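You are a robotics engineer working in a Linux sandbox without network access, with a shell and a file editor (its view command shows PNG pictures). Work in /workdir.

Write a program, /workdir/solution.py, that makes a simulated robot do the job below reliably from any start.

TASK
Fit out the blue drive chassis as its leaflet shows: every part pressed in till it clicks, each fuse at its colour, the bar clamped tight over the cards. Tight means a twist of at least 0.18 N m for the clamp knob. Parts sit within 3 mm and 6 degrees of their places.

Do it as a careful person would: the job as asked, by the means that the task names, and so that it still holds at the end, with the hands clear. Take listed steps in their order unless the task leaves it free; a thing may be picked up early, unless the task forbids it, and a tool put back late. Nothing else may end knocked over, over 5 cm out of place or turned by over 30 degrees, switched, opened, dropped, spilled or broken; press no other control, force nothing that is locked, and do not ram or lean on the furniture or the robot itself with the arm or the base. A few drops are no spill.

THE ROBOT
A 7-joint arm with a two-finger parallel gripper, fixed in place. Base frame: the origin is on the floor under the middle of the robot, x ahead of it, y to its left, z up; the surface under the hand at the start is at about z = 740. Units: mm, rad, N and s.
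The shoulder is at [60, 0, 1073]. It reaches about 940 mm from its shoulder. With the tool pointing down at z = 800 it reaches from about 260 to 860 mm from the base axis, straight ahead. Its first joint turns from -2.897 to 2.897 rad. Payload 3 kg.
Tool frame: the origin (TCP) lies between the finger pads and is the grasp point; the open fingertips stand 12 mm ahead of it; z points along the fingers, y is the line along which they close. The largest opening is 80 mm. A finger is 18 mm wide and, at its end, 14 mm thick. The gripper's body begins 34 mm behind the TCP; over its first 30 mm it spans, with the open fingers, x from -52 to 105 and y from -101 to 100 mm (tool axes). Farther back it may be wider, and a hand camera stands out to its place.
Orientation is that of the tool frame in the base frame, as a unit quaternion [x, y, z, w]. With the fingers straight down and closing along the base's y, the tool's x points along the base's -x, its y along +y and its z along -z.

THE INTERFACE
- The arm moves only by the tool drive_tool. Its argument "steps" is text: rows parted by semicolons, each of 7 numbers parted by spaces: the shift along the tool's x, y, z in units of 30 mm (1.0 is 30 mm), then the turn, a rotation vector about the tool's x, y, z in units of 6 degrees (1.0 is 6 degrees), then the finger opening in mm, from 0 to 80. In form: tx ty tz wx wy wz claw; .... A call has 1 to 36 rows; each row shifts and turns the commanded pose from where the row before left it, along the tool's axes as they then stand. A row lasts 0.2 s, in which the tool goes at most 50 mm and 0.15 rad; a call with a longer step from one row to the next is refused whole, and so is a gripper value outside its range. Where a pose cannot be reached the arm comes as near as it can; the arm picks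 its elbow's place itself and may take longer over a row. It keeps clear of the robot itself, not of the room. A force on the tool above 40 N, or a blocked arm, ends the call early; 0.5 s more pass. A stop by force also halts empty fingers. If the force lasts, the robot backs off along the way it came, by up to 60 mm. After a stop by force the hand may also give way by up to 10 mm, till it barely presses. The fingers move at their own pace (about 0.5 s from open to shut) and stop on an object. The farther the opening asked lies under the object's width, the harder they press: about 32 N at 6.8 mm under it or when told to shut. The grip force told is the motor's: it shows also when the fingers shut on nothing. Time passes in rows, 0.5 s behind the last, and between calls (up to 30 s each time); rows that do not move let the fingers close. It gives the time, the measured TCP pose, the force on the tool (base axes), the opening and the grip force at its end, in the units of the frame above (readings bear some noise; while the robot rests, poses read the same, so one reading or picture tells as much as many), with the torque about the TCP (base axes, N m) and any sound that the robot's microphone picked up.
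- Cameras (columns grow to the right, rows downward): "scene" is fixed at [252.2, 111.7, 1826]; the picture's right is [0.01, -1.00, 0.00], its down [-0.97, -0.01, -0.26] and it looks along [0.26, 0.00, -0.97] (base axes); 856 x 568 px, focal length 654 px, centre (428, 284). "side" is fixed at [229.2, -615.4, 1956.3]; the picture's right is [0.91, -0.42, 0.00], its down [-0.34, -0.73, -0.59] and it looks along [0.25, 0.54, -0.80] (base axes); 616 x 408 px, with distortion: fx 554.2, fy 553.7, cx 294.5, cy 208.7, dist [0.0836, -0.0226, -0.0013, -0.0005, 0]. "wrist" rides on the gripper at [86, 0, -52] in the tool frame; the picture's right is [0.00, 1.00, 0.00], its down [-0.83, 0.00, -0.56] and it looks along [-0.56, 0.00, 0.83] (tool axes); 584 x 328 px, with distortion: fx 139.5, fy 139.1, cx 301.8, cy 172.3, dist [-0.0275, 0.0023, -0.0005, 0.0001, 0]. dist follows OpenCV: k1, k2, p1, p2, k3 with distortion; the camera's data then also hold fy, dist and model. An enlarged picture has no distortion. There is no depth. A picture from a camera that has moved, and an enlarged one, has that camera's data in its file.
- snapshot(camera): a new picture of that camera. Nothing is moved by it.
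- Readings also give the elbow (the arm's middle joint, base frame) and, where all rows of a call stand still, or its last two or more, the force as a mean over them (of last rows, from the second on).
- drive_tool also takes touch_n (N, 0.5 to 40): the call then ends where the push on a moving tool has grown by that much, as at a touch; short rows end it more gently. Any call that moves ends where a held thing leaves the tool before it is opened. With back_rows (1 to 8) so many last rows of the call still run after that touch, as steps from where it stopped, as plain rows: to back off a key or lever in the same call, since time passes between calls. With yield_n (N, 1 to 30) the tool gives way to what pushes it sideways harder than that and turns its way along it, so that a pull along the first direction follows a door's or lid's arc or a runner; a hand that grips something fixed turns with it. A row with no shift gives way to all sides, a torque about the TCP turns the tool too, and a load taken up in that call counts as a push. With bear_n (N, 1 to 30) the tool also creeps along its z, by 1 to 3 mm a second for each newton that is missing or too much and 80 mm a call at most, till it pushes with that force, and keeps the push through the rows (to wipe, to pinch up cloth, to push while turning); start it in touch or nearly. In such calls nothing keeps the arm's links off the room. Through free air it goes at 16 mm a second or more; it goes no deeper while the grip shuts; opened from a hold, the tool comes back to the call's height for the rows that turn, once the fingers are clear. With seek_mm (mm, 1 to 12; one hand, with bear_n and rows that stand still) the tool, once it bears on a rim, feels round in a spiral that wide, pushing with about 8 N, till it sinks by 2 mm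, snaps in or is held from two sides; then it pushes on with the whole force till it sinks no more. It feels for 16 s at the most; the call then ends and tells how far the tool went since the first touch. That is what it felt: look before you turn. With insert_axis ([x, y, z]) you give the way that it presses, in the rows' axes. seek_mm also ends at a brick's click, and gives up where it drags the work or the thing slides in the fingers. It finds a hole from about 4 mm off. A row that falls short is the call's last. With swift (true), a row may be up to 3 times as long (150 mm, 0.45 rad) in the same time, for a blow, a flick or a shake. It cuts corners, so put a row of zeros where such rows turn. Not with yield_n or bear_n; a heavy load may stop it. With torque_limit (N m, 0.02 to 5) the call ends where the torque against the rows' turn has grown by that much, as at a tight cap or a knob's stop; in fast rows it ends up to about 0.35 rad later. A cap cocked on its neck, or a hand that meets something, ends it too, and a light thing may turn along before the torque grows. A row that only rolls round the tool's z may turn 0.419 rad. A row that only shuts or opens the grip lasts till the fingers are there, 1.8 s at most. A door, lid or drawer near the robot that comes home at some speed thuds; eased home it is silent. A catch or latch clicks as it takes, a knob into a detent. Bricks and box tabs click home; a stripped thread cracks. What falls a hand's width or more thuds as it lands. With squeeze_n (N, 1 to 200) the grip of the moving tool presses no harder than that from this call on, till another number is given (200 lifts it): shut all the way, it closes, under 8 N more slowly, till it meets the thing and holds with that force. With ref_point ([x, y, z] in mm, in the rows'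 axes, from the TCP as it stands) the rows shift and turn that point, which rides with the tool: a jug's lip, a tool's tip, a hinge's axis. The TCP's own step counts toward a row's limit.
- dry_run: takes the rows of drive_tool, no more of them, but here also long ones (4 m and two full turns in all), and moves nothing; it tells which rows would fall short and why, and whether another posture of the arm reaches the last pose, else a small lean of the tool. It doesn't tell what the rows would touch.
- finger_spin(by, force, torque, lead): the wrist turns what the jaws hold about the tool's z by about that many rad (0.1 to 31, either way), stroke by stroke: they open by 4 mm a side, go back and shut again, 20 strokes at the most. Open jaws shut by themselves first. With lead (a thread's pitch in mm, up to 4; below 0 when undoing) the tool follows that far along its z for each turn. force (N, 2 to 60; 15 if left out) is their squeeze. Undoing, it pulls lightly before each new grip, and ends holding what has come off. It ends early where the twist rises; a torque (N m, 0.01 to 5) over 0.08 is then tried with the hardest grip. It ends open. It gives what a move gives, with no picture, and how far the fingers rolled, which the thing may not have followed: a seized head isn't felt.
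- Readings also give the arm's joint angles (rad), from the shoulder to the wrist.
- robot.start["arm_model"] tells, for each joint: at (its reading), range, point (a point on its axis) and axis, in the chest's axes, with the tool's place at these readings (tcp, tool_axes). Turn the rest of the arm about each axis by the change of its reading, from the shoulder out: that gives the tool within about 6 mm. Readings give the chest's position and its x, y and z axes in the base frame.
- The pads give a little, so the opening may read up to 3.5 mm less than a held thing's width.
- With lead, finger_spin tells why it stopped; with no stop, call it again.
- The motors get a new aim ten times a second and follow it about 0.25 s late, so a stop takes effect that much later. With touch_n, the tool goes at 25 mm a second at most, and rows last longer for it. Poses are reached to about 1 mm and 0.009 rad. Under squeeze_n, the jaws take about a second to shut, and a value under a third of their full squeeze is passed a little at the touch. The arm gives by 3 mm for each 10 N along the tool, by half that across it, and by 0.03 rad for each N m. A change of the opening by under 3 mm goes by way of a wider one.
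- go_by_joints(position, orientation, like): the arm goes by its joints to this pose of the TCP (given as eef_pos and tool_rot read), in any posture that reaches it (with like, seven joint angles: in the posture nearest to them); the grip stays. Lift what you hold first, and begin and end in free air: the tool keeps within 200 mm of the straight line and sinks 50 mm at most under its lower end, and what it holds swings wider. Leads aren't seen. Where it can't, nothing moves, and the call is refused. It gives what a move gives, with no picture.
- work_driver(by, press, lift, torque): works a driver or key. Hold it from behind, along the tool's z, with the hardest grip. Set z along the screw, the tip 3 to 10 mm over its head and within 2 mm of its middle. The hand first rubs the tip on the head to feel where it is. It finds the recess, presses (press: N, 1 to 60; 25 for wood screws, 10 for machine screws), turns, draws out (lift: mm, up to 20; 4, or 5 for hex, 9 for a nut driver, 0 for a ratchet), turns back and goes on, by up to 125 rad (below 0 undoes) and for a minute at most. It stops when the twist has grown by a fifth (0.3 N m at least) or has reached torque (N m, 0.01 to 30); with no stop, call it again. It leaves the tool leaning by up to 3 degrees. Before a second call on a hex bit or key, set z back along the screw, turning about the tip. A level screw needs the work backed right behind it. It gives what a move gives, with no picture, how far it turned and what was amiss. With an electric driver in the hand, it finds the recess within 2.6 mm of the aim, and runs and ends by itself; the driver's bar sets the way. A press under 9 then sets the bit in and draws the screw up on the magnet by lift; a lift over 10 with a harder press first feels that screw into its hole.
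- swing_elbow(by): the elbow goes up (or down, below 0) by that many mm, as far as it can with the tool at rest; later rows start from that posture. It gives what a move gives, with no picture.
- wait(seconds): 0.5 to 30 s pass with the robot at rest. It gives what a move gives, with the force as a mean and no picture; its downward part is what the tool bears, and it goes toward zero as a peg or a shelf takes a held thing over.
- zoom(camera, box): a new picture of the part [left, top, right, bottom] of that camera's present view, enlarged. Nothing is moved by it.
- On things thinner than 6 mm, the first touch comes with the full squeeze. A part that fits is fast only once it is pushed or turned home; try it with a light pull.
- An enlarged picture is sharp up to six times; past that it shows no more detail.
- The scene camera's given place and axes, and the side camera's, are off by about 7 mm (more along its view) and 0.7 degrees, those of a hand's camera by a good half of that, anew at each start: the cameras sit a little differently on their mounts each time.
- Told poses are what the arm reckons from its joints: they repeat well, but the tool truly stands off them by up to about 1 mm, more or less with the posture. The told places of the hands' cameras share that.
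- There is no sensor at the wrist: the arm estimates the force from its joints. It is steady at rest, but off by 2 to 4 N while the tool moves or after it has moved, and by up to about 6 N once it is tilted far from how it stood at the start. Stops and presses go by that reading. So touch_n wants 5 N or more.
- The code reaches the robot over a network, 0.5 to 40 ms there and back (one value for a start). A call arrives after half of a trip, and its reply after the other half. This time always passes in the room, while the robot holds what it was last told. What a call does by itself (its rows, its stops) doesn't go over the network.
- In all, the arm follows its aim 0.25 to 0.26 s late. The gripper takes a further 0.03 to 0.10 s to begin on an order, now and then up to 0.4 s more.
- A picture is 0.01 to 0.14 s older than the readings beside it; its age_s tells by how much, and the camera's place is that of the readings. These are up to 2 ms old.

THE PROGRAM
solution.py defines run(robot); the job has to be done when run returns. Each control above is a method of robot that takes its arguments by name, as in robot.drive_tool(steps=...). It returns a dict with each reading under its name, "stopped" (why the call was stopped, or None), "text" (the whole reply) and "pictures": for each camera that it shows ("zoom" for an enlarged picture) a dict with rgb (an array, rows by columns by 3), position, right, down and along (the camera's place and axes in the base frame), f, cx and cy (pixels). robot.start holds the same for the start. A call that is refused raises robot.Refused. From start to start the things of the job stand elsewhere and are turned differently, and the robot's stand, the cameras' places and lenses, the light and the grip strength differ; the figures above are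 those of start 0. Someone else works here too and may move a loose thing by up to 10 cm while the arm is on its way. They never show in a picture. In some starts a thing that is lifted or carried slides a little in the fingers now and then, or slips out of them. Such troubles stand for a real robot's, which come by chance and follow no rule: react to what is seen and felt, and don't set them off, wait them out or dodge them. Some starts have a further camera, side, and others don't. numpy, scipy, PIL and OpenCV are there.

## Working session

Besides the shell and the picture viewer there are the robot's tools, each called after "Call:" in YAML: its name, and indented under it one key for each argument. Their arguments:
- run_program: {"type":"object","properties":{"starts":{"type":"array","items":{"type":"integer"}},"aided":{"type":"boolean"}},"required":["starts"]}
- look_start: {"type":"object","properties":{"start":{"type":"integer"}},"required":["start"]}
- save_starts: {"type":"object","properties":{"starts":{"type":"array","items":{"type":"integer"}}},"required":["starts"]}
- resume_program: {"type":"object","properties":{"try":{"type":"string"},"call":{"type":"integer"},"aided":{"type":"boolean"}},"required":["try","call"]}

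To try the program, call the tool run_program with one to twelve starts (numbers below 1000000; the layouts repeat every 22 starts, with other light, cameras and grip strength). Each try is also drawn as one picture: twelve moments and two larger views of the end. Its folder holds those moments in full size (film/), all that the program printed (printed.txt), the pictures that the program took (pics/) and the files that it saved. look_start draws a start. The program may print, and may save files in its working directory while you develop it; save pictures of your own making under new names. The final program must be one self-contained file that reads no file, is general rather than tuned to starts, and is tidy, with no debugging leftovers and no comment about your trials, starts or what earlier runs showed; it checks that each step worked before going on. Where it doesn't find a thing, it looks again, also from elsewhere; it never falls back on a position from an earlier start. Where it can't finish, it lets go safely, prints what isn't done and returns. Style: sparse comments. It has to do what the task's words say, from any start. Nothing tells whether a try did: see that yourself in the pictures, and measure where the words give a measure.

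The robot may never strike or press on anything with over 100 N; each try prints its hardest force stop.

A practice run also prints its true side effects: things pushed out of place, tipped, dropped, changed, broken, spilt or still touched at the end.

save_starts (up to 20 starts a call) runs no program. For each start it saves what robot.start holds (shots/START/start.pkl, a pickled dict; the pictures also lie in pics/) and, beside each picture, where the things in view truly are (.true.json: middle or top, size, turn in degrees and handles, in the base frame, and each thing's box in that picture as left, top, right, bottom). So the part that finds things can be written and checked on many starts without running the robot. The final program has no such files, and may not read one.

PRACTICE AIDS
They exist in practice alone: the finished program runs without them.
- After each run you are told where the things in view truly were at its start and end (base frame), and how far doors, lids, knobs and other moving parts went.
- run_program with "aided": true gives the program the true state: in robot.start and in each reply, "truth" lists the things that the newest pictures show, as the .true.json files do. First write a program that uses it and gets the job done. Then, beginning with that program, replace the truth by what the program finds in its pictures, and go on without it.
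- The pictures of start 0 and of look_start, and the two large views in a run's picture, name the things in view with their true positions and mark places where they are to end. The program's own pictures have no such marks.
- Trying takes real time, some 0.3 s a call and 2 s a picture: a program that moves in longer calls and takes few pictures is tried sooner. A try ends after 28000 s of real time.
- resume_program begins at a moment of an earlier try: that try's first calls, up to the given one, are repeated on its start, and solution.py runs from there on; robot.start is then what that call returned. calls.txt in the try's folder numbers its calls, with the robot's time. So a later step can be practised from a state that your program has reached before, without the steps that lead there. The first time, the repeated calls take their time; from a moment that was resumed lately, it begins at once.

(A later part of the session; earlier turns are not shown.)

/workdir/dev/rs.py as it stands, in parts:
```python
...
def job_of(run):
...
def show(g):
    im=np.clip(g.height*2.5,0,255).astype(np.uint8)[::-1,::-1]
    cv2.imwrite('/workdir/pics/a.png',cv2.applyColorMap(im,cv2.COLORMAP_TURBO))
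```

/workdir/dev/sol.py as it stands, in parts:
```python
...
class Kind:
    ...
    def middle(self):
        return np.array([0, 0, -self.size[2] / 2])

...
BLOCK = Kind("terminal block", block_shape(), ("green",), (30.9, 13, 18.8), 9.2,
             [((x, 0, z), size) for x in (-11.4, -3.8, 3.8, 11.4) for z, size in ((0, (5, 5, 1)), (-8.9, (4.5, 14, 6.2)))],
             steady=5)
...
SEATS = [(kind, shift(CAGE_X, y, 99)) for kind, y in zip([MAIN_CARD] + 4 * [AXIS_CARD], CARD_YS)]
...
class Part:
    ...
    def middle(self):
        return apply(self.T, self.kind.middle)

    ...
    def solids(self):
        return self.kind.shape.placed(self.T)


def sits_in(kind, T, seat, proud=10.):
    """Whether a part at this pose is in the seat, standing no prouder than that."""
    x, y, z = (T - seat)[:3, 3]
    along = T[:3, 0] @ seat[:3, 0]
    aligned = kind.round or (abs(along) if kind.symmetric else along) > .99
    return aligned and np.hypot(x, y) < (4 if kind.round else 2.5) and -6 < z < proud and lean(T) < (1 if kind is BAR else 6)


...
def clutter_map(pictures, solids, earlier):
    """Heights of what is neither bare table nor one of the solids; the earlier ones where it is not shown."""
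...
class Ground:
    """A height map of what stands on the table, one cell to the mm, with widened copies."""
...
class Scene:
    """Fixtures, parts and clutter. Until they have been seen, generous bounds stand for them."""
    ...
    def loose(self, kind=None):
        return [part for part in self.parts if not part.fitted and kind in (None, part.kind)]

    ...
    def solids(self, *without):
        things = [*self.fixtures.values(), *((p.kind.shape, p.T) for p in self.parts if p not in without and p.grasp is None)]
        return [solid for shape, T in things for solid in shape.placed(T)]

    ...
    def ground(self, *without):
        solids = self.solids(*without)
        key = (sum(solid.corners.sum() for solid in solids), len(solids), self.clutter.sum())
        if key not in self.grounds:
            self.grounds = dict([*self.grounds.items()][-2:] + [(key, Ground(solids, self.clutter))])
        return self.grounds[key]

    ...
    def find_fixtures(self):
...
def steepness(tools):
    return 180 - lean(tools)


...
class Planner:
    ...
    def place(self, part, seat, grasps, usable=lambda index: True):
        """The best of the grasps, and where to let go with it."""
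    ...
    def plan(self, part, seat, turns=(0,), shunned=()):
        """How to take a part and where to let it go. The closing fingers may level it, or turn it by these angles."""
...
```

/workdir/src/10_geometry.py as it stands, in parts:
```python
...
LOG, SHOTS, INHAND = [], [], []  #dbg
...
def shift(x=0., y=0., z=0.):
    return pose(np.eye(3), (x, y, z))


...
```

```bash
cd /workdir; cat src/30_vision.py src/35_parts.py
```

```text
# ---------------------------------------------------------------- pictures

HUES = {"green": (127, 24, .2), "yellow": (47, 9, .45), "orange": (23, 7, .5), "red": (3, 10, .4), "blue": (220, 18, .35)}


class Picture:
    """One picture, with its camera's pose (x right, y down, z along the view)."""

    def __init__(self, data):
        self.rgb = np.ascontiguousarray(data["rgb"])
        self.size = np.array(self.rgb.shape[1::-1])
        self.f = data["f"]
        self.centre = np.array([data["cx"], data["cy"]]) - .5
        self.bend = data["dist"][:2] if data.get("dist") is not None else (0, 0)
        axes = np.column_stack([data["right"], data["down"], data["along"]])
        self.told = pose(Rotation.from_matrix(axes).as_matrix(), data["position"])
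        self.T = self.told
        self.hand, self.masks = [], {}

    @property
    def eye(self):
        return self.T[:3, 3]

    def pixels(self, local):
        flat = local[..., :2] / np.maximum(local[..., 2:], 1e-3)
        if self.bend[0]:
            r2 = np.minimum((flat ** 2).sum(-1, keepdims=True), 9)
            flat = flat * (1 + self.bend[0] * r2 + self.bend[1] * r2 ** 2)
        return flat * self.f + self.centre

    def project(self, points):
        return self.pixels((points - self.eye) @ self.T[:3, :3])

    def rays(self, pixels):
        return np.dstack([(pixels - self.centre) / self.f, np.ones(pixels.shape[:2])]) @ self.T[:3, :3].T

    def inside(self, pixels, border=0):
        return ((pixels >= border) & (pixels <= self.size - 1 - border)).all(-1)

    def scale(self, point):
        """Pixels per mm at the point."""
        return self.f / max((point - self.eye) @ self.T[:3, 2], 1.)

    def shows(self, point, radius):
        return self.inside(self.project(point), radius * self.scale(point))

    def read(self, image, points):
        return sample(image, self.project(points))

    @cached_property
    def smooth(self):
        return cv2.GaussianBlur(np.sqrt(self.rgb.astype(np.float32) + 8), (0, 0), .9)

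    @cached_property
    def tones(self):
        """Hue, saturation and brightness, with the table as the measure of grey."""
        rgb = cv2.GaussianBlur(self.rgb.astype(np.float32) + 1, (0, 0), .7)
        some, cast = rgb[::4, ::4].reshape(-1, 3), np.ones(3)
        for limit in (.3, .15, .08):
            paleness = np.ptp(some / cast, axis=1) / some.max(1) + (some.mean(1) < 50)
            grey = some[paleness <= max(limit, np.percentile(paleness, 3))]
            cast = np.median(grey / grey.mean(1, keepdims=True), 0)
        white = (cast * np.percentile(grey.mean(1), 60)).astype(np.float32)
        return cv2.split(cv2.cvtColor(rgb / white, cv2.COLOR_RGB2HSV))

    def mask(self, *colours):
        """How surely (0 to 1) each pixel has one of the colours."""
        hue, saturation, value = self.tones
        for colour in set(colours) - set(self.masks):
            if colour == "dark":
                sure = np.minimum((.66 - value) / .2, (.3 - saturation) / .1)
            else:
                middle, width, least = HUES[colour]
                off = abs((hue - middle + 180) % 360 - 180)
                sure = np.minimum(np.minimum(2.5 - 2 * off / width, 2 * saturation / least - 1.3), value / .1 - 1.2)
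            self.masks[colour] = np.clip(sure, 0, 1)
        return np.max([self.masks[colour] for colour in colours], 0)

    def edge_profiles(self, pixels, normals, reach):
        """Edge strength across each expected edge, in half pixels from -reach to reach."""
        steps = np.arange(-reach - 1, reach + 1.01, .5)
        line = pixels[:, None] + normals[:, None] * steps[:, None]
        along = normals[:, None, ::-1] * (1, -1)
        tone = sum(sample(self.smooth, line + k * along) for k in (-3, -1.5, 0, 1.5, 3)) / 5
        return steps[1:-1], norm(tone[:, 2:] - tone[:, :-2], axis=2)

    def nearest_edges(self, pixels, normals, reach):
        steps, strength = self.edge_profiles(pixels, normals, reach)
        inner = strength[:, 1:-1]
        peaks = (inner >= strength[:, 2:]) & (inner > strength[:, :-2])
        merit = np.sqrt(inner) * peaks * np.exp(-.5 * (steps[1:-1] / (.7 * reach)) ** 2)
        i, j = np.arange(len(pixels)), merit.argmax(1) + 1
        a, b, c = strength[i, j - 1], strength[i, j], strength[i, j + 1]
        found = merit.max(1) > 0
        offset = steps[j] + found * .25 * (a - c) / np.minimum(a - 2 * b + c, -1e-6)
        return offset, b * found


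def sample(image, pixels):
    pixels = np.asarray(pixels, np.float32)
    table = pixels.reshape(-1, pixels.shape[-2], 2)
    values = cv2.remap(image, table, None, cv2.INTER_LINEAR, borderMode=cv2.BORDER_REPLICATE)
    return values.reshape(pixels.shape[:-1] + image.shape[2:])


def grid(x0, x1, y0, y1, step, level=0.):
    xs, ys = np.meshgrid(np.arange(x0, x1, step), np.arange(y0, y1, step), indexing="ij")
    return np.stack([xs, ys, np.full(xs.shape, level)], -1).astype(np.float32)


def visible_edges(shape, T, picture, others=()):
    """The shape's edge points in view, with their pixels and their normals in the picture."""
    camera = inv(T) @ picture.T
    eye = camera[:3, 3]
    points, along = shape.edges_from(eye)
    local = (points - eye) @ camera[:3, :3]
    keep = np.flatnonzero(picture.inside(picture.pixels(local), 4) & (local[:, 2] > 10))
    keep = keep[first_hit(shape.solids, eye, points[keep] - eye, .5) > 1]
    keep = keep[first_hit([*others, *picture.hand], picture.eye, apply(T, points[keep]) - picture.eye) > 1]
    pixels = picture.pixels(local[keep])
    tangent = unit(picture.pixels(local[keep] + .1 * along[keep] @ camera[:3, :3]) - pixels)
    return points[keep], pixels, tangent[:, ::-1] * (-1, 1)


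def edge_equations(shape, T, picture, reach, others=()):
    """How far each edge lies off, and how that changes with the shape's and the camera's pose."""
    points, pixels, normals = visible_edges(shape, T, picture, others)
    if len(points) < 3:
        return np.zeros(0), np.zeros((0, 12))
    camera = inv(T) @ picture.T
    local = (points - camera[:3, 3]) @ camera[:3, :3]
    span = reach * picture.f / np.median(local[:, 2])
    offset, strength = picture.nearest_edges(pixels, normals, max(2, round(span)))
    slope = np.column_stack([normals, -(normals * local[:, :2]).sum(1) / local[:, 2]])
    slope *= picture.f / local[:, 2:]
    own = slope @ camera[:3, :3].T
    rates = np.hstack([own, np.cross(points, own), -slope, -np.cross(local, slope)])
    found, noise = strength > .12, max(.5, span / 4)
    return offset[found] / noise, rates[found] / noise


def robust_step(offsets, rates, drift, spread, tolerance=1.):
    """The change that fits the edges best, given how far from the prior the pose already is."""
    step, prior = np.zeros(len(drift)), 1 / np.asarray(spread) ** 2
    for scale in np.r_[np.geomspace(tolerance, 1, 4), 1, 1, 1, 1]:
        weight = .1 / (1 + ((offsets - rates @ step) / scale) ** 2) ** 1.5
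        normal = rates.T @ (rates * weight[:, None]) + np.diag(prior)
        step = np.linalg.solve(normal, rates.T @ (weight * offsets) - prior * drift)
    return step


def fit(shape, T, pictures, spread, reaches=(2.5, 1.5, 1, .7), others=()):
    """Refines a pose on the edges in the pictures; spread is its doubt in mm and rad, in its own axes.

    Several pictures may each be off by a little. Returns the pose, and the pose as each one shows it.
    """
    first, count = T, len(pictures)
    play, doubt = np.zeros((count, 3)), np.r_[spread, np.full(3 * count, .6 if count > 1 else .01)]
    for reach in reaches:
        offsets, rates = [], []
        for i, picture in enumerate(pictures):
            offset, rate = edge_equations(shape, T @ shift(*play[i]), picture, reach, others)
            offsets.append(offset)
            rates.append(np.hstack([rate[:, :6], np.kron(np.eye(count)[i], rate[:, :3])]))
        drift = np.r_[untwist(inv(first) @ T), play.ravel()]
        step = robust_step(np.concatenate(offsets), np.concatenate(rates), drift, doubt)
        T, play = T @ twist(step[:6]), play + step[6:].reshape(-1, 3)
    return T, [T @ shift(*own) for own in play]


def support(shape, T, picture, others=(), within=.4):
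    """For each edge point in view, how well (0 to 1) the picture bears it out."""
    points, pixels, normals = visible_edges(shape, T, picture, others)
    if len(points) < 3:
        return np.zeros(0)
    slack = max(.8, within * picture.scale(apply(T, points.mean(0))))
    offset, strength = picture.nearest_edges(pixels, normals, round(2.5 * slack))
    return np.exp(-.5 * (offset / slack) ** 2) * np.clip(strength / .2 - .4, 0, 1)


def agreement(shape, poses, pictures, others=()):
    marks = np.concatenate([support(shape, T, picture, others) for T, picture in zip(poses, pictures)])
    return marks.sum() / (len(marks) + 15)


def slide_onto(shape, T, picture, reach, others=()):
    """Shifts a pose on the level, by up to reach, to where its edges fit best."""
    points, pixels, normals = visible_edges(shape, T, picture, others)
    if len(points) < 3:
        return T
    points = apply(T, points)
    scale = picture.scale(points.mean(0))
    steps, strength = picture.edge_profiles(pixels, normals, round(1.5 * reach * scale))
    strength = ndimage.gaussian_filter1d(np.minimum(strength, .8), max(.7 * scale, 1), axis=1)
    rates = np.array([((picture.project(points + axis) - pixels) * normals).sum(1) for axis in (X, Y)])
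    moves = grid(-reach, reach + .1, -reach, reach + .1, max(.5, reach / 15)).reshape(-1, 3)
    index = np.clip(((moves[:, :2] @ rates - steps[0]) * 2).round().astype(int), 0, len(steps) - 1)
    return shift(*moves[strength[np.arange(len(points)), index].sum(1).argmax()]) @ T


def best_match(features, template, points, yaws):
    """Slides a template, turned to each yaw, over features that were read at a grid of points."""
    best, step = (-np.inf, None), points[1, 0, 0] - points[0, 0, 0]
    for yaw in yaws:
        patch = template(yaw, step).astype(np.float32)
        half = len(patch) // 2
        padded = cv2.copyMakeBorder(features, half, half, half, half, cv2.BORDER_CONSTANT)
        _, score, _, (j, i) = cv2.minMaxLoc(cv2.matchTemplate(padded, patch, cv2.TM_CCORR))
        if score > best[0]:
            best = (score, shift(*points[i, j]) @ turn(Z, yaw))
    return best


def chassis_template(yaw, step):
    half = step * int(190 / step)
    x, y, _ = np.moveaxis(grid(-half, half + .1, -half, half + .1, step) @ turn(Z, yaw)[:3, :3], -1, 0)
    rim = np.maximum(abs(x) - 98, abs(y) - 150)
    labels = (abs(x + 22) < 10) & (abs(y - 98) < 40)
    fittings = (abs(x - CAGE_X) < 45) & (abs(y) < 78) | (abs(x - ROW_X) < 17) | labels
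    green = 1. * ((rim < -8) & ~fittings) - ((rim > 4) & (rim < 25))
    blue = 1.5 * (abs(rim) < 8) - .3 * (rim < -15)
    return np.dstack([green, blue, 6. * labels]) * step ** 2


def spot_chassis(picture, points, yaws):
    """The chassis by its colours: a blue rim round a green board with warm labels."""
    colours = picture.read(picture.rgb, points) * picture.inside(picture.project(points))[..., None]
    r, g, b = np.moveaxis(colours.astype(np.float32), -1, 0)
    total = r + g + b + 30
    features = [8 * (g - np.maximum(r, b)) / total, 8 * (b - np.maximum(r, g)) / total, 4 * (r - b) / total - .5]
    return best_match(np.clip(np.dstack(features), 0, 1), chassis_template, points, yaws)


def finger_offset(picture, opening):
    """How far to the tool's side the fingers appear, by their mirror symmetry."""
    face = grid(opening / 2 + 3, opening / 2 + 17, -6, 9, .25, 9)[..., (2, 0, 1)]

    def likeness(aside):
        left, right = (picture.read(picture.smooth, apply(picture.tool @ shift(y=aside), face * (1, way, 1)))
                       for way in (1, -1))
        return (np.diff(left, axis=0) * np.diff(right, axis=0)).sum()

    return max(np.arange(-2.5, 2.5, .05), key=likeness)


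def calibrate(pictures, frame, lens, pivot, pinned=False):
    """Fits the chassis frame and the hand camera's mounting error to pictures of the chassis.

    Each picture's pose has to be right within a few mm; all are then set from the result.
    If pinned, the pivot (a point in the camera's frame) keeps its column in the picture.
    """
    first, hub = frame, shift(*pivot)
    spread = np.r_[30, 30, 10, .001, .001, .1, .01 if pinned else 4, 4, 5, .008, .008, .008]
    for reach in (2, 1.5, 1, .7, .7):
        offsets, rates = [], []
        for picture in pictures:
            offset, rate = edge_equations(CHASSIS, np.eye(4), picture, reach)
            reckoned = inv(frame) @ picture.told @ lens
            offsets.append(offset + rate[:, 6:] @ untwist(inv(reckoned) @ picture.T))
            rates.append(np.hstack([rate[:, :9], rate[:, 9:] - np.cross(pivot, rate[:, 6:9])]))
        drift = np.r_[untwist(inv(first) @ frame), untwist(inv(hub) @ lens @ hub)]
        drift[3:5] = swing(frame[2, :3], Z)[:2]
        drift[6] *= not pinned
        step = robust_step(np.concatenate(offsets), np.concatenate(rates), drift, spread, 20 if reach == 2 else 1)
        frame, lens = frame @ twist(step[:6]), lens @ hub @ twist(step[6:]) @ inv(hub)
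        for picture in pictures:
            picture.T = inv(frame) @ picture.told @ lens
    return frame, lens


# ---------------------------------------------------------------- kinds of parts

def upright_on(up):
    """The rotation that brings a direction of a part to the top."""
    up = unit(np.array(up, float))
    return spin(swing(up, Z)) if up[2] > -.999 else turn(X, 180)


@dataclass(eq=False)
class Kind:
    """Size is that of the body, which the fingers may hold; sink is how deep it enters a holder.

    Set down upright on the level, it rights itself from a lean of up to steady degrees.
    """
    name: str
    shape: Shape
    colours: tuple
    size: tuple
    sink: float = 0.
    marks: tuple = ()
    steady: float = 0.
    blades: bool = False
    round: bool = False
    symmetric: bool = True

    @cached_property
    def middle(self):
        return np.array([0, 0, -self.size[2] / 2])

    @cached_property
    def skin(self):
        return np.concatenate([solid.skin(5) for solid in self.shape.solids])

    @cached_property
    def outline(self):
        """A few samples of the coloured edges, for the coarse search."""
        points, along, first, second, _ = self.shape.samples
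        bare = (points[:, 2] < -self.size[2] - .1) & self.blades
        keep = np.flatnonzero((first != second).any(1) & ~bare)
        keep = keep[np.linspace(0, len(keep) - 1, 72).astype(int)]
        return points[keep] - self.middle, along[keep], first[keep], second[keep]

    @cached_property
    def attitudes(self):
        """Ways to stand, lie or lean on the level, with the body's middle over the origin."""
        angles = np.radians(np.arange(0, 181, 15))
        ups = [(np.sin(a), 0, np.cos(a)) for a in angles]
        if not self.round:
            ups += [(0, np.sin(a), np.cos(a)) for a in angles[1:-1]] + list(product((1,), (-1, 1), (-1, 1)))
            ups += [(np.cos(a), np.sin(a), 0) for a in angles[1:-1] if abs(np.cos(a)) > .1]
        if not self.symmetric:
            ups += [(-x, -y, z) for x, y, z in ups if np.hypot(x, y) > .1]
        poses = []
        for up in ups:
            T = upright_on(up) @ shift(*-self.middle)
            T = shift(z=-apply(T, self.shape.corners)[:, 2].min()) @ T
            period = 360 if abs(up[2]) < .999 or not self.symmetric else 36 if self.round else 180
            poses += [turn(Z, yaw) @ T for yaw in range(0, period, 10)]
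        return np.array(poses)

    @cached_property
    def lookalikes(self):
        """The turns about the body's middle that leave its outline much the same."""
        turns = [np.eye(4), turn(X, 180)] + ([] if self.symmetric else [turn(Z, 180), turn(Y, 180)])
        if np.ptp(self.size) < 3:
            turns = [a @ b for a in turns + [turn(axis, way) for axis in (X, Y) for way in (90, -90)]
                     for b in (np.eye(4), turn(Z, 90))]
        return [shift(*self.middle) @ T @ shift(*-self.middle) for T in turns]

    @cached_property
    def faces(self):
        """Points on the body's faces, their normals, and whether they lie on print or holes."""
        half, points, normals = np.array(self.size) / 2, [], []
        for axis, side in product(range(3), (-1, 1)):
            spans = [[side * h] if i == axis else np.linspace(2 - h, h - 2, int(h * 1.3)) for i, h in enumerate(half)]
            face = np.array(list(product(*spans))) + self.middle
            points.append(face)
            normals.append(np.tile(side * np.eye(3)[axis], (len(face), 1)))
        points, normals = np.concatenate(points), np.concatenate(normals)
        flush = abs(self.shape.solids[0].outside(points - 1.5 * normals) + 1.5) < .6
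        points, normals = points[flush], normals[flush]
        marked = np.zeros(len(points), bool)
        for centre, size in self.marks:
            marked |= (abs(points - centre) <= np.array(size) / 2).all(1)
        return points, normals, marked


FUSES = [Kind(f"{colour} fuse", fuse_shape(), (colour,), (28.8, 8.9, 21.5), 10, [((0, 0, 0), (9, 5, 1))], blades=True)
         for colour in ("yellow", "green", "orange")]
RELAY = Kind("relay", relay_shape(), ("dark",), (27.8, 27.8, 26), 9.5,
             [((x, 0, 0), (4.6, 18, 1)) for x in (-3.7, 3.7)], steady=12, blades=True)
BLOCK = Kind("terminal block", block_shape(), ("green",), (30.9, 13, 18.8), 9.2,
             [((x, 0, z), size) for x in (-11.4, -3.8, 3.8, 11.4) for z, size in ((0, (5, 5, 1)), (-8.9, (4.5, 14, 6.2)))],
             steady=5)
KNOB = Kind("knob", knob_shape(), ("dark",), (27.6, 27.6, 12), 13, [((0, 0, 0), (5.5, 5.5, 1))], steady=15, round=True)
BAR = Kind("bar", bar_shape(), (), (248, 20, 8), 24, steady=10)
MAIN_CARD = Kind("main card", card_shape(False), ("red", "green"), (40, 11.8, 18.3), 42, symmetric=False)
AXIS_CARD = Kind("axis card", card_shape(True), ("blue", "green"), (40, 11.8, 18.3), 42, symmetric=False)
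CARDS, SMALL_PARTS = [MAIN_CARD, AXIS_CARD], [*FUSES, RELAY, BLOCK, KNOB]
CLICKING = [*CARDS, *FUSES, RELAY, BLOCK]

SEATS = [(kind, shift(CAGE_X, y, 99)) for kind, y in zip([MAIN_CARD] + 4 * [AXIS_CARD], CARD_YS)]
SEATS += [(kind, shift(ROW_X, y, 45.4)) for kind, y in zip(FUSES, FUSE_YS)]
SEATS += [(RELAY, shift(ROW_X, y, 49)) for y in RELAY_YS] + [(BLOCK, shift(ROW_X, y, 42)) for y in BLOCK_YS]
SEATS += [(BAR, shift(CAGE_X, 0, 108.4) @ turn(Z, 90))] + [(KNOB, shift(CAGE_X, y, 125.3)) for y in POST_YS]


@dataclass(eq=False)
class Part:
    """A part at pose T; while it is held, grasp is the tool's pose in its frame."""
    kind: Kind
    T: np.ndarray
    merit: float = 0.
    fitted: bool = False
    doubted: bool = False
    grasp: np.ndarray = None

    @property
    def middle(self):
        return apply(self.T, self.kind.middle)

    @property
    def levels(self):
        return apply(self.T, self.kind.shape.corners)[:, 2]

    @property
    def solids(self):
        return self.kind.shape.placed(self.T)


def sits_in(kind, T, seat, proud=10.):
    """Whether a part at this pose is in the seat, standing no prouder than that."""
    x, y, z = (T - seat)[:3, 3]
    along = T[:3, 0] @ seat[:3, 0]
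    aligned = kind.round or (abs(along) if kind.symmetric else along) > .99
    return aligned and np.hypot(x, y) < (4 if kind.round else 2.5) and -6 < z < proud and lean(T) < (1 if kind is BAR else 6)
```

```bash
cd /workdir; cat dev/m1.py dev/q4.py dev/s2.py dev/rs.py dev/off.py dev/lg.py dev/edit.py; ls runs/022_start36
```

```text
import resource,tracemalloc
from rs import *
job,st,P=job_of('022_start35')
def mb(tag): print(tag,resource.getrusage(0).ru_maxrss//1000,tracemalloc.get_traced_memory()[1]//1e6); tracemalloc.reset_peak()
tracemalloc.start(); mb('load')
for k in (RELAY,BLOCK,KNOB,AXIS_CARD,BAR,FUSES[0]):
    g=grasps_of(k); mb(('grasps',k.name,len(g.poses)))
for k in (RELAY,BLOCK,KNOB,FUSES[0]):
    p=Part(k,shift(-250,0,-k.shape.corners[:,2].min())); job.scene.parts.append(p)
    seat=[s for kk,s in SEATS if kk is k][0]
    job.planner.plan(p,seat); mb(('plan',k.name))
    job.planner.plan(p,seat,job.TURNS); mb(('plan turns',k.name)); job.scene.parts.pop()
job.scene.pictures=P[:40]
job.scene.candidates('green'); mb('cand')
job.scene.spot_rack(); mb('rack')
job.scene.find_fixtures(); mb('fix')
clutter_map(P[7:18],job.scene.solids(),job.scene.clutter); mb('clutter')
locate(RELAY,np.array([-56.,33,35]),P[3:6],[],[12,17,22]); mb('locate')
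from rs import *
np.set_printoptions(precision=1,suppress=True)
job,st,P=job_of('022_start35'); sc=job.scene
L=job.arm.linkage; print('shoulder',L.points[1],apply(inv(job.arm.frame),L.points[1]),'reach',L.reach,L.wrist_depth,L.wrist_radius, L.low,L.high)
for p in sc.parts: p.fitted=any(k is p.kind and sits_in(k,p.T,s) for k,s in SEATS)
tb=sc.loose(BLOCK)[0]; print(tb.middle, apply(job.arm.frame,tb.middle))
T1=tb.T.copy(); T0=shift(79.3-tb.middle[0],-372.3-tb.middle[1])@T1
for T in (T0,T1):
    tb.T=T; g=sc.ground(tb); G=grasps_of(BLOCK)
    tools=T@G.poses; ok=(steepness(tools)<66)&(apply(tools,12*Z)[:,2]>0)
    tools=tools[ok]; G=G[ok]; sl=L.slack(job.arm.frame@tools)
    for w in np.unique(G.widths):
        m=G.widths==w
        if m.any():
            fr=g.finger_room(tools[m],w+3); i=np.flatnonzero(m)[fr>=0]
            pr=g.palm_room(tools[i]); 
            print('w',w,m.sum(),'fingers',len(i),'best slack',sl[i].max() if len(i) else None,'palm',(pr>0).sum(),sl[i][pr>0].max() if (pr>0).any() else None, steepness(tools[i][pr>0])[sl[i][pr>0].argmax()] if (pr>0).any() else None)
    for turns in ((0,),job.TURNS):
        pl=job.planner.plan(tb,SEATS[13][1],turns); print(turns,pl and (pl.cost,pl.span,pl.opening,steepness(pl.pick),pl.place[:3,3]))
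show(sc.ground(tb))
from off import *
import re,os
np.set_printoptions(precision=1,suppress=True)
for d in sorted(glob.glob('/workdir/runs/02*')+glob.glob('/workdir/runs/01[5-9]*')):
    if not os.path.exists(d+'/state.pkl'): continue
    L=[l for l in open(d+'/log.txt') if l.startswith('#')]
    ns=[]
    for i,l in enumerate(L[:-2]):
        m=re.match(r'# plan \w+ fuse \[([^]]*)\]',l)
        if m and L[i+2].startswith('# in hand'):
            x,y,z=map(float,m.group(1).split())
            if z>25 and y<-180 and y>-345 and x>-125: ns.append(int(L[i+2].split()[3]))
    if not ns: continue
    st,P=load_run(d); tray=st['fix']['tray']; H={n:T for n,k,T in st['inhand']}
    for n in ns:
        p=P[n]; held=FUSES[2].shape.placed(H[n])
        out=[]
        for g in [tray@shift(x,y) for x,y in product((0,-3,3),repeat=2)]:
            T,_=fit(TRAY,g,[p],(1,1,.6,.002,.002,.003),(2,1.2,.8,.6),held)
            out.append(round(agreement(TRAY,[T],[p],held),2))
        print(d[-11:],n,max(out),len(support(TRAY,tray,p,held)))
from off import *
K={k.name:k for k in CLICKING+[BAR,KNOB]}
S={'chassis':CHASSIS,'wall':WALL,'leaflet':LEAFLET,'other leaflet':LEAFLET,'tray':TRAY,'rack':RACK,'rests':RESTS,'plates':PLATES}
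def job_of(run):
    d='/workdir/runs/'+run; n=int(run.split('start')[1])
    st,P=load_run(d)
    class R: start=pickle.load(open(f'/workdir/shots/{n if n<40 else n%22}/start.pkl','rb'))
    job=Job(R); job.arm.set_frame(st['frame'],st['lens']); sc=job.scene
    sc.clutter=cv2.resize(st['clutter'],Ground.SIZE[::-1],interpolation=cv2.INTER_NEAREST)
    sc.fixtures={k:(S[k],T) for k,T in st['fix'].items()}
    sc.parts=[Part(K[n],T,m) for n,T,m in st['parts']]
    return job,st,P
def show(g):
    im=np.clip(g.height*2.5,0,255).astype(np.uint8)[::-1,::-1]
    cv2.imwrite('/workdir/pics/a.png',cv2.applyColorMap(im,cv2.COLORMAP_TURBO))
import sol, json, glob, pickle, cv2, numpy as np, time
from sol import *
from tile import tile
def run_dir(start, prefix=''):
    return sorted(glob.glob(f'/workdir/runs/{prefix}*_start{start}'))[-1]
def load_run(d):
    st=pickle.load(open(d+'/state.pkl','rb')); P=[]
    for k,(f,(told,T,tool,w)) in enumerate(zip(sorted(glob.glob(d+'/pics/*zoom.png'),key=lambda s:int(s.split('/')[-1].split('_')[0])),st['shots'])):
        j=json.load(open(f[:-3]+'json')); j['rgb']=cv2.imread(f)[...,::-1]; p=Picture(j)
        p.T=inv(st['frame'])@p.told@st['lens']; p.tool=p.T@inv(st['mount']@st['lens']); p.number=k
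        p.hand=finger_shape(round(w)).placed(p.tool)+PALM.placed(p.tool)[:1]; P.append(p)
    return st,P
def draw(p,items,k=1.5,others=(),crop=None):
    im=cv2.resize(p.rgb[...,::-1],None,fx=k,fy=k,interpolation=cv2.INTER_CUBIC); im=(255*(im/255.)**.8).astype(np.uint8)
    for shape,T in items:
        _,u,_=visible_edges(shape,T,p,others)
        for q in u: cv2.circle(im,tuple(np.round((q+.5)*k-.5).astype(int)),1,(255,0,255),-1)
    if crop is not None:
        c=(p.project(crop[0])*k).astype(int); r=crop[1]; im=cv2.copyMakeBorder(im,r,r,r,r,0)
        c=np.clip(c,0,np.array(im.shape[1::-1])-2*r); im=im[c[1]:c[1]+2*r,c[0]:c[0]+2*r].copy()
    return im
def tw(T): return untwist(T)*(1,1,1,57.3,57.3,57.3)

def truth_of(st):
    out=[]
    for t in st['truth']:
        out.append((t['name'],apply(inv(st['frame']),t['centre']),t['yaw']-heading(st['frame'][:3,0]),t['tilt']))
    return out
def crop(p,point,r=110,k=1.):
    im=cv2.resize(p.rgb[...,::-1],None,fx=k,fy=k,interpolation=cv2.INTER_CUBIC); im=(255*(im/255.)**.8).astype(np.uint8)
    c=(p.project(point)*k).astype(int); im=cv2.copyMakeBorder(im,r,r,r,r,0); c=np.clip(c,0,np.array(im.shape[1::-1])-2*r)
    return im[c[1]:c[1]+2*r,c[0]:c[0]+2*r].copy()
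import sys,re,glob
run=sys.argv[1]; a=float(sys.argv[2]) if len(sys.argv)>2 else 0; b=float(sys.argv[3]) if len(sys.argv)>3 else 1e9; mode=sys.argv[4] if len(sys.argv)>4 else 'a'
t=0
for l in open(f'/workdir/runs/{run}/log.txt'):
    l=l.rstrip()
    if not l.startswith('#'):
        t=float(l.split()[0])
    if a<=t<=b and (mode!='n' or l.startswith('#')):
        if mode!='q': l=re.sub(r' q \[[^]]*\]','',l)
        l=re.sub(r'np.float64\(([^)]*)\)',r'\1',l); l=re.sub(r' +',' ',l).replace('[ ','[').replace(' ]',']')
        l=l.replace('; the commanded pose is now the measured one','').replace('terminal block','TB')
        if not l.startswith('#'): l=re.sub(r'(-?\d+\.\d)\d+',r'\1',l) if mode!='q' else l
        print((f'{t:.0f} ' if mode=='n' else '')+l[:230])
def sub(f,a,b,n=1):
    f='/workdir/src/'+f; s=open(f).read(); assert s.count(a)>=1,(f,a); assert n!=1 or s.count(a)==1,(f,a,s.count(a)); open(f,'w').write(s.replace(a,b))
calls.txt
film
film.png
log.txt
pics
printed.txt
solution.py
state.pkl
```

```bash
cd /workdir/dev; time python3 m1.py 2>&1 | tail -30; cat ../src/40_finding.py
```

```text
load 175 0.0
('grasps', 'relay', 99748) 427 261.0
('grasps', 'terminal block', 86124) 461 275.0
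('grasps', 'knob', 98940) 509 287.0
('grasps', 'axis card', 24018) 509 302.0
('grasps', 'bar', 14780) 509 305.0
('grasps', 'yellow fuse', 84840) 509 307.0
('plan', 'relay') 540 302.0
('plan turns', 'relay') 707 538.0
('plan', 'terminal block') 707 273.0
('plan turns', 'terminal block') 707 410.0
('plan', 'knob') 707 295.0
('plan turns', 'knob') 1129 939.0
('plan', 'yellow fuse') 1129 271.0
('plan turns', 'yellow fuse') 1129 434.0
cand 1129 297.0
rack 1129 363.0
fix 1129 391.0
clutter 1129 414.0
locate 1129 415.0
# ---------------------------------------------------------------- finding things

FAR = 2000.


def disc(radius):
    return cv2.getStructuringElement(cv2.MORPH_ELLIPSE, (2 * int(round(radius)) + 1,) * 2)


def edge_map(pictures, points):
    """Edges that the pictures agree on at a level grid of points, as doubled directions."""
    total, count = 0, 0
    for picture in pictures:
        tone = picture.read(picture.smooth, points)
        dx, dy = (cv2.Sobel(tone, cv2.CV_32F, *order) / 8 for order in ((0, 1), (1, 0)))
        doubled = np.dstack([(dx * dx - dy * dy).sum(2), 2 * (dx * dy).sum(2)])
        seen = picture.inside(picture.project(points), 3)[..., None]
        total, count = total + seen * doubled / (norm(doubled, axis=2, keepdims=True) + .03), count + seen
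    return (total / (count + .5)).astype(np.float32)


def spot_flat(shape, level, pictures, points, yaws):
    """The place of a flat thing, by the edges of its top."""
    spots, along, first, second, _ = shape.samples
    on_top = spots[:, 2] > spots[:, 2].max() - .5

    def template(yaw, step):
        half = int(norm(spots, axis=1).max() / step) + 4
        patch = np.zeros((2 * half + 1, 2 * half + 1, 2), np.float32)
        i, j, _ = (apply(turn(Z, yaw), spots[on_top]) / step + half).round().astype(int).T
        x, y, _ = apply(turn(Z, yaw), along[on_top]).T
        np.add.at(patch, (i, j), -np.column_stack([x * x - y * y, 2 * x * y]))
        return cv2.GaussianBlur(patch, (0, 0), 1)

    edges = edge_map(pictures, points * (1, 1, 0) + level * Z)
    edges[CHASSIS.solids[2].outside(points * (1, 1, 0)) < 6] = 0
    _, T = best_match(edges, template, points * (1, 1, 0), yaws)
    return shift(z=level - spots[:, 2].max()) @ T


def clue_maps(kind, point, picture, others):
    """Round a point of a picture: how well each pixel suits an outline, an inner edge or the inside."""
    half = int(norm(kind.shape.corners - kind.middle, axis=1).max()) + 28
    scale, centre = picture.scale(point), picture.project(point)
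    pixels = (centre + scale * grid(-half, half + 1, -half, half + 1, 1)[..., :2]).astype(np.float32)
    blur = max(.45 * scale, .1)
    tone = sample(cv2.GaussianBlur(picture.smooth, (0, 0), blur), pixels)
    colour = cv2.morphologyEx(sample(cv2.GaussianBlur(picture.mask(*kind.colours), (0, 0), blur), pixels), cv2.MORPH_CLOSE, disc(3))
    rays = picture.rays(pixels)
    depth = first_hit([*others, *picture.hand], picture.eye, rays.reshape(-1, 3)).reshape(pixels.shape[:2])
    hidden = (depth < picture.f / scale - 6) | ~picture.inside(pixels)
    slopes = [cv2.Sobel(tone, cv2.CV_32F, *order) / 8 for order in ((0, 1), (1, 0))]
    rims, inner = [], []
    for x, y in ring(0, 0, 1, 16):
        edge = norm(x * slopes[0] + y * slopes[1], axis=2)
        edge = cv2.GaussianBlur(edge / (edge + .2), (0, 0), 1)
        inside, outside = (ndimage.shift(colour, (way * x, way * y), order=1, mode="nearest") for way in (2, -2))
        rims.append(.7 * edge + .6 * inside - .4 * outside)
        inner.append(.4 * edge + .6 * colour)
    maps = np.array(rims + inner + [.6 * colour])
    maps[:, hidden] = .35
    return maps, centre, scale


def rough_poses(kind, point, pictures, others, floors):
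    """The poses near a point that suit the pictures best: some upright, some lying, some leaning."""
    attitudes = kind.attitudes
    spots, along, first, second = (np.einsum("nij,pj->npi", attitudes[:, :3, :3], v) for v in kind.outline)
    heights = apply(attitudes, kind.middle)[:, 2]
    views = []
    for picture in pictures:
        maps, centre, scale = clue_maps(kind, point, picture, others)
        sight, size = unit(picture.eye - point), maps.shape[1]
        flat = np.array([picture.project(point + axis) - centre for axis in (X, Y, Z)]) / scale
        a, b = first @ sight, second @ sight
        normal = (along @ flat)[..., ::-1] * (1, -1)
        normal *= np.sign((normal * ((first + second) @ flat)).sum(-1, keepdims=True))
        layer = (np.arctan2(normal[..., 1], normal[..., 0]) * 8 / np.pi).round().astype(int) % 16
        layer = np.where(a * b < 0, layer, np.where(a > 0, layer + 16, 32))
        weight = np.where(a * b < 0, 1, .35).astype(np.float32)
        cells = ((picture.project(point + spots) - centre) / scale).round().astype(int) + size // 2
        views.append((maps.ravel(), (layer * size + cells[..., 0]) * size + cells[..., 1], weight / weight.sum(1)[:, None], flat, size))

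    def rate(which, places):
        total = 0
        for maps, index, weight, flat, size in views:
            moves = np.clip(((places - point) @ flat).round().astype(int), -25, 25) @ (size, 1)
            total += np.einsum("nmp,np->nm", maps.take(index[which, None] + moves[..., None], mode="clip"), weight[which])
        return total / len(views)

    around = grid(-12, 13, -12, 13, 3).reshape(-1, 3) + point * (1, 1, 0)
    around = np.concatenate([around + floor * Z for floor in floors])
    upright, level = attitudes[:, 2, 2] > .999, abs(attitudes[:, 2, :3]).max(1) > .999
    poses = []
    for group, count in ((upright, 3), (level & ~upright, 6), (~level, 10)):
        which = np.flatnonzero(group)
        places = around + heights[which, None, None] * Z
        for step, kept in ((2, 200), (1.5, 100), (1, 50), (0, 50)):
            scores = np.concatenate([rate(which[i:i + 20], places[i:i + 20]) for i in range(0, len(which), 20)])
            best = np.argsort(-scores.max(1))[:kept]
            which, found = which[best], places[best, scores[best].argmax(1)]
            places = found[:, None] + step * np.array(list(product((-1, 0, 1), repeat=3)))
        for i, place in zip(which, found):
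            T = shift(*place - heights[i] * Z) @ attitudes[i]
            if len(poses) < count and not any(alike(kind, T, other) for other in poses):
                poses.append(T)
    return poses


def alike(kind, A, B):
    """Whether the body fills much the same space in both poses."""
    half = np.array(kind.size) / 2
    corners = apply(inv(A) @ B, kind.shape.solids[0].corners) - kind.middle
    return (abs(corners) - half).max() < 2.6


def paintwork(kind, poses, pictures, others):
    """Above zero where print and holes show as expected, below it where the faces look wrong."""
    total, count = 0, 20
    for T, picture in zip(poses, pictures):
        points, normals, marked = kind.faces
        points, blockers = apply(T, points), [*others, *picture.hand, *kind.shape.placed(T)[1:]]
        seen = (unit(picture.eye - points) @ T[:3, :3] * normals).sum(1) > .35
        seen &= picture.inside(picture.project(points))
        seen[seen] = first_hit(blockers, picture.eye, points[seen] - picture.eye) > 1
        for normal in np.unique(normals[seen], axis=0):
            face = seen & (normals @ normal > 0)
            value = picture.read(picture.tones[2], points[face])
            foreign = np.clip(abs(np.log(value / np.median(value))) / .3 - .5, 0, 1)
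            if kind.colours:
                missing = 1 - picture.read(picture.mask(*kind.colours), points[face])
                foreign = np.maximum(foreign, missing * (.4 if "dark" in kind.colours else 1))
            total += np.where(marked[face], 2 * (foreign - .25), -foreign).sum()
            count += face.sum()
    return total / count


def refine(kind, T, pictures, others, spread=(2, 2, 2, .12, .12, .12), reaches=(2.5, 1.8, 1.2, .8, .7)):
    """The part fitted from a near pose. Its merit is about 0.8 if it is right, and under 0.4 if not."""
    T, poses = fit(kind.shape, T, pictures, spread, reaches, others)
    return Part(kind, T, agreement(kind.shape, poses, pictures, others) + paintwork(kind, poses, pictures, others))


def locate(kind, point, pictures, others, floors=(0,)):
    """The best pose for a part of this kind near the point, and its lead over the lookalikes."""
    def rank(part):
        misfit = abs(apply(part.T, kind.shape.corners)[:, 2].min() - np.array(floors)).min()
        return part.merit + .04 * (abs(part.T[2, :3]).max() > .997) - .03 * np.clip(misfit - 1.5, 0, 4)

    best = max((refine(kind, T, pictures, others) for T in rough_poses(kind, point, pictures, others, floors)), key=rank)
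    flips = [refine(kind, best.T @ turned, pictures, others, reaches=(1.5, 1, .7)) for turned in kind.lookalikes]
    flips.sort(key=rank, reverse=True)
    return flips[0], rank(flips[0]) - rank(flips[1])


def close_merit(kind, T, picture, others=()):
    """How well one close picture bears a pose out. The edges across it count most, as they tell the height."""
    across = abs(visible_edges(kind.shape, T, picture, others)[2][:, 1]) > .7
    if len(across) < 3:
        return 0.
    merit = .4 * paintwork(kind, [T], [picture], others) if kind in SMALL_PARTS else 0
    for which, within, weight in ((across, .5, .7), (~across, .9, .3)):
        merit += weight * support(kind.shape, T, picture, others, within)[which].sum() / (which.sum() + 4)
    return merit


def held_pose(kind, grasp, picture):
    """A held part's merit and pose: as the grasp has it, unless the picture clearly shows otherwise."""
    closing, upward = abs(grasp[:3, 1]), (picture.tool @ inv(grasp))[2, :3] ** 2
    spread = np.r_[.35 + .1 * closing + upward * (1 - closing), .008 + .03 * closing]
    down, crosswise = unit(picture.tool[2, :3] * (-1, 0, -1)), unit(np.cross(apply(inv(picture.tool), picture.eye), Y))

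    def trial(slide, angle, doubt):
        start = picture.tool @ shift(*slide) @ turn(Y, angle) @ inv(grasp)
        T, _ = fit(kind.shape, start, [picture], spread, (2, 1.2, .8, .6))
        return close_merit(kind, T, picture) - doubt, T

    best = trial(0 * Z, 0, 0)
    slides = [(mm * down, 0, .04 + .006 * mm) for mm in (2, 4, 6, 8, 10, 13)]
    others = [(mm * crosswise, angle, .12 + .01 * abs(mm) + .1 * bool(angle) + .002 * abs(angle))
              for mm, angle in product((-5, -2.5, 0, 2.5, 5), range(-28, 29, 7))]
    for slide, angle, doubt in slides + others:
        if best[0] + doubt < .85:
            best = max(best, trial(slide, angle, doubt), key=lambda found: found[0])
    return best


def depth_image(picture, solids):
    """For each pixel, the distance along the view to the nearest solid."""
    pixels = grid(.5, picture.size[0], .5, picture.size[1], 2)[..., :2].swapaxes(0, 1)
    rays = picture.rays(pixels)
    depth = np.minimum(first_hit([*solids, *picture.hand], picture.eye, rays.reshape(-1, 3)), FAR)
    return cv2.resize(depth.reshape(pixels.shape[:2]).astype(np.float32), picture.size, interpolation=cv2.INTER_NEAREST)


def hull(pictures, images, depths, points):
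    """At each point, the mean of the images over the pictures that see it, and how many do."""
    total, count = 0, 0
    for picture, image, depth in zip(pictures, images, depths):
        pixels = picture.project(points)
        seen = picture.inside(pixels, 2) & ((points - picture.eye) @ picture.T[:3, 2] < sample(depth, pixels) + 2)
        total, count = total + seen * sample(image, pixels), count + seen
    return total / np.maximum(count, 1), count


def unexplained(colour, picture, depth):
    """The colour's mask, weakened where the chassis itself or what is fitted there accounts for it."""
    rays = picture.rays(np.dstack(np.meshgrid(*map(np.arange, picture.size))))
    x, y, z = np.moveaxis(picture.eye + depth[..., None] * rays, -1, 0)
    chassis = (np.maximum(abs(x) - 97, abs(y) - 148.3) < 5 * (colour == "blue")) & (depth < FAR)
    board = chassis & (abs(z - BOARD_TOP) < 1.5)
    own = {kind.colours[0]: (abs(x + 24) < 14) & (abs(y - label) < 14) for kind, label in zip(FUSES, FUSE_YS)}
    own["green"] |= ~board & ((y < -38) | (z > SOCKET_TOP + 2))
    weight = np.where(chassis & own.get(colour, ~board), .5, 1).astype(np.float32)
    if colour == "green" and board.any():
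        value = picture.tones[2]
        weight[chassis] *= np.clip(2.5 * value[chassis] / np.median(value[board]) - 2.8, .2, 1)
    return weight * picture.mask(colour)


def blobs(colour, pictures, depths, area, levels):
    """Part-sized patches of a colour that the pictures agree on, as (strength, point), the best first."""
    images = []
    for picture, depth in zip(pictures, depths):
        mask = unexplained(colour, picture, depth)
        closed = cv2.morphologyEx(mask, cv2.MORPH_CLOSE, disc(3 * picture.f / picture.eye[2]))
        lettering = np.clip(closed - mask - .4, 0, 1) * (picture.tones[2] > .8) * (colour == "dark")
        images.append(closed + 2 * cv2.GaussianBlur(lettering, (0, 0), 2))
    layers = []
    for level in levels:
        mean, count = hull(pictures, images, depths, area + level * Z)
        layers.append(cv2.GaussianBlur((mean ** 2 * np.minimum(count, 2) / 2).astype(np.float32), (0, 0), 1.7))
    layers = np.array(layers)
    flat = ndimage.gaussian_filter(layers.max(0) + layers.mean(0), 1) / 2
    strength, found = flat - 1.2 * ndimage.gaussian_filter(flat, 9), []
    while strength.max() > .04:
        i, j = np.unravel_index(strength.argmax(), strength.shape)
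        found.append((strength[i, j], area[i, j] + Z * np.average(levels, weights=layers[:, i, j] ** 2)))
        strength[norm(area - area[i, j], axis=2) < 17] = 0
    return found


def clutter_map(pictures, solids, earlier):
    """Heights of what is neither bare table nor one of the solids; the earlier ones where it is not shown."""
    area = grid(*np.column_stack([Ground.CORNER, Ground.CORNER + Ground.SIZE]).ravel() + 1.5, 4)
    shaded = Ground(solids).under(area, 12) > 12
    shaded = cv2.dilate(shaded.astype(np.uint8), disc(3)) > 0
    vivid, odd, depths = [], [], []
    for picture in pictures:
        (hue, saturation, value), scale = picture.tones, picture.f / picture.eye[2]
        wood = ((abs(hue - 32) < 8) & (abs(saturation - .33) < .15)).astype(np.uint8)
        bare = cv2.dilate(cv2.erode(wood, disc(12 * scale)), disc(17 * scale)) > 0
        for images, foreign in ((vivid, (saturation > .35) & (value > .3)), (odd, (saturation > .13) | (value < .4))):
            images.append(cv2.dilate(cv2.morphologyEx((foreign & ~bare).astype(np.float32), cv2.MORPH_OPEN, disc(1)), disc(1)))
        explained = cv2.erode(depth_image(picture, solids), disc(4 * scale))
        depths.append(np.where(explained < FAR, 0, FAR).astype(np.float32))
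    heights = np.zeros(area.shape[:2], np.float32)
    for level in range(2, 50, 5):
        (sure, count), (likely, _) = (hull(pictures, images, depths, area + level * Z) for images in (vivid, odd))
        heights[(np.where(shaded, sure, likely) > .8) & (count > 1)] = level + 4
    shown = sum(picture.inside(picture.project(area)) for picture in pictures)
    heights = np.where(shown < 2, np.minimum(earlier[::4, ::4], 55), heights)
    return cv2.resize(heights, Ground.SIZE[::-1], interpolation=cv2.INTER_NEAREST)


real	1m59.369s
user	1m59.989s
sys	0m4.980s
```

```bash
cd /workdir/dev; cat > q5.py <<'EOF'
from rs import *
import sys
np.set_printoptions(precision=1,suppress=True)
for run in sys.argv[1:]:
    job,st,P=job_of(run); sc=job.scene
    fx=dict(sc.fixtures); parts=sc.parts
    sc.parts=[]; sc.fixtures=Scene().fixtures
    sc.pictures=P[:6]+P[7:18]
    t=time.time(); sc.find_fixtures(); print(run,time.time()-t); print('\n'.join(sol.LOG)); sol.LOG.clear()
EOF
python3 q5.py 022_start35 022_start36 022_start47 021_start22 021_start25 021_start26 020_start42 019_start27 019_start34 018_start1
```

```text
022_start35 4.098721265792847
# leaflet [122.9 -40.1   0.2  -0.1  -0.    0.2] 0.65
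# other leaflet [ 132.  -717.4    0.1    0.     0.    -0.1] 0.91
# plates [  -1.9 -508.6   -0.2    0.    -0.    -0.7] 0.65
# tray [ -26.9 -264.5    0.     0.1   -0.    -0. ] 0.76
022_start36 4.0298614501953125
# leaflet [118.2  16.2  -0.1   0.2   0.    0. ] 0.69
# other leaflet [ 129.7 -717.4    0.     0.    -0.    -0.1] 0.88
# plates [  -1.8 -508.8   -0.1    0.    -0.1   -0.3] 0.6
# tray [ -27.  -264.6   -0.3    0.2    0.     0. ] 0.81
022_start47 3.99513578414917
# leaflet [131.2   1.    0.3   0.   -0.   -0. ] 0.81
# other leaflet [ 131.6 -717.2   -0.    -0.     0.    -0. ] 0.86
# plates [   0.  -509.2   -0.3    0.    -0.    -0.5] 0.62
# tray [ -26.2 -265.4   -0.2   -0.1   -0.     0. ] 0.81
021_start22 4.0294013023376465
# leaflet [131.6   1.6   0.2   0.1  -0.   -0.1] 0.78
# other leaflet [ 131.  -716.9   -0.    -0.     0.    -0.1] 0.87
# plates [  -0.1 -508.9   -0.4    0.     0.    -0.7] 0.63
# tray [ -26.2 -265.1   -0.5   -0.1   -0.    -0. ] 0.78
021_start25 4.041875123977661
# leaflet [131.    0.2   0.5  -0.1  -0.   -0.1] 0.88
# other leaflet [ 131.3 -716.8   -0.    -0.     0.     0. ] 0.86
# plates [   0.1 -509.2   -0.3    0.     0.    -0.6] 0.61
# tray [ -26.  -265.6   -0.4   -0.2    0.    -0. ] 0.79
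021_start26 3.980436086654663
# leaflet [123.  -31.9   0.2   0.   -0.    0.6] 0.75
# other leaflet [ 131.6 -716.8   -0.     0.    -0.     0. ] 0.89
# plates [  -0.6 -508.4   -0.1    0.    -0.1   -0.3] 0.61
# tray [ -26.4 -264.3   -0.1    0.1    0.     0. ] 0.78Traceback (most recent call last):
  File "/workdir/dev/q5.py", line 5, in <module>
    job,st,P=job_of(run); sc=job.scene
             ~~~~~~^^^^^
  File "/workdir/dev/rs.py", line 6, in job_of
    st,P=load_run(d)
         ~~~~~~~~^^^
  File "/workdir/dev/off.py", line 7, in load_run
    st=pickle.load(open(d+'/state.pkl','rb')); P=[]
                   ~~~~^^^^^^^^^^^^^^^^^^^^^
FileNotFoundError: [Errno 2] No such file or directory: '/workdir/runs/020_start42/state.pkl'
```

```bash
cd /workdir/dev; cat > q6.py <<'EOF'
from rs import *
np.set_printoptions(precision=1,suppress=True)
job,st,P=job_of('022_start35'); sc=job.scene
parts=sc.parts; sc.parts=[]; keep={k:v for k,v in sc.fixtures.items() if k in('rack','rests')}; sc.fixtures=Scene().fixtures
sc.pictures=P[:6]+P[7:18]; sc.find_fixtures(); sc.fixtures.update(keep)
for p in parts: p.fitted=any(k is p.kind and sits_in(k,p.T,s) for k,s in SEATS)
sc.parts=parts
tb=sc.loose(BLOCK)[0]; print(tb.middle)
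tb.T=shift(79.3-tb.middle[0],-372.3-tb.middle[1])@tb.T
sc.clutter=clutter_map(P[7:18],sc.solids(),np.full(Ground.SIZE,95,np.float32))
for turns in ((0,),job.TURNS):
    pl=job.planner.plan(tb,SEATS[13][1],turns); print(turns,pl and (pl.cost,pl.span,pl.opening,steepness(pl.pick),pl.place[:3,3]))
show(sc.ground())
EOF
python3 q6.py; grep -n "found terminal" ../runs/022_start35/log.txt
```

```text
[ 135.3 -419.7    7.4]
(0,) (np.float64(44.12328593733949), np.float64(28.0), np.float64(36.0), np.float64(14.933016132000859), array([-210. ,  160.6,    6.5]))
(-45, -30, -20, -10, 10, 20, 30) (np.float64(47.641648378736235), np.float64(28.0), np.float64(41.06849171400983), np.float64(19.927463473147697), array([-210. ,  160.6,    6.5]))
56:# found terminal block [-174.19 -223.85   19.2 ] up [ 0.01 -0.03  1.  ] yaw 13.34 merit 1.13
62:# found terminal block [  79.46 -372.36    6.96] up [0.01 1.   0.02] yaw -10.57 merit 1.2
66:# found terminal block [-162.32 -169.19   19.39] up [0.   0.01 1.  ] yaw 171.25 merit 1.12
68:# found terminal block [  44.54 -388.8    19.12] up [0.01 0.   1.  ] yaw -44.91 merit 1.15
590:# found terminal block [  79.27 -372.3     7.25] up [0.01 1.   0.02] yaw -10.62 merit 1.22
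609:# found terminal block [ 135.31 -419.68    7.44] up [-0.    1.    0.01] yaw -10.29 merit 1.14
```

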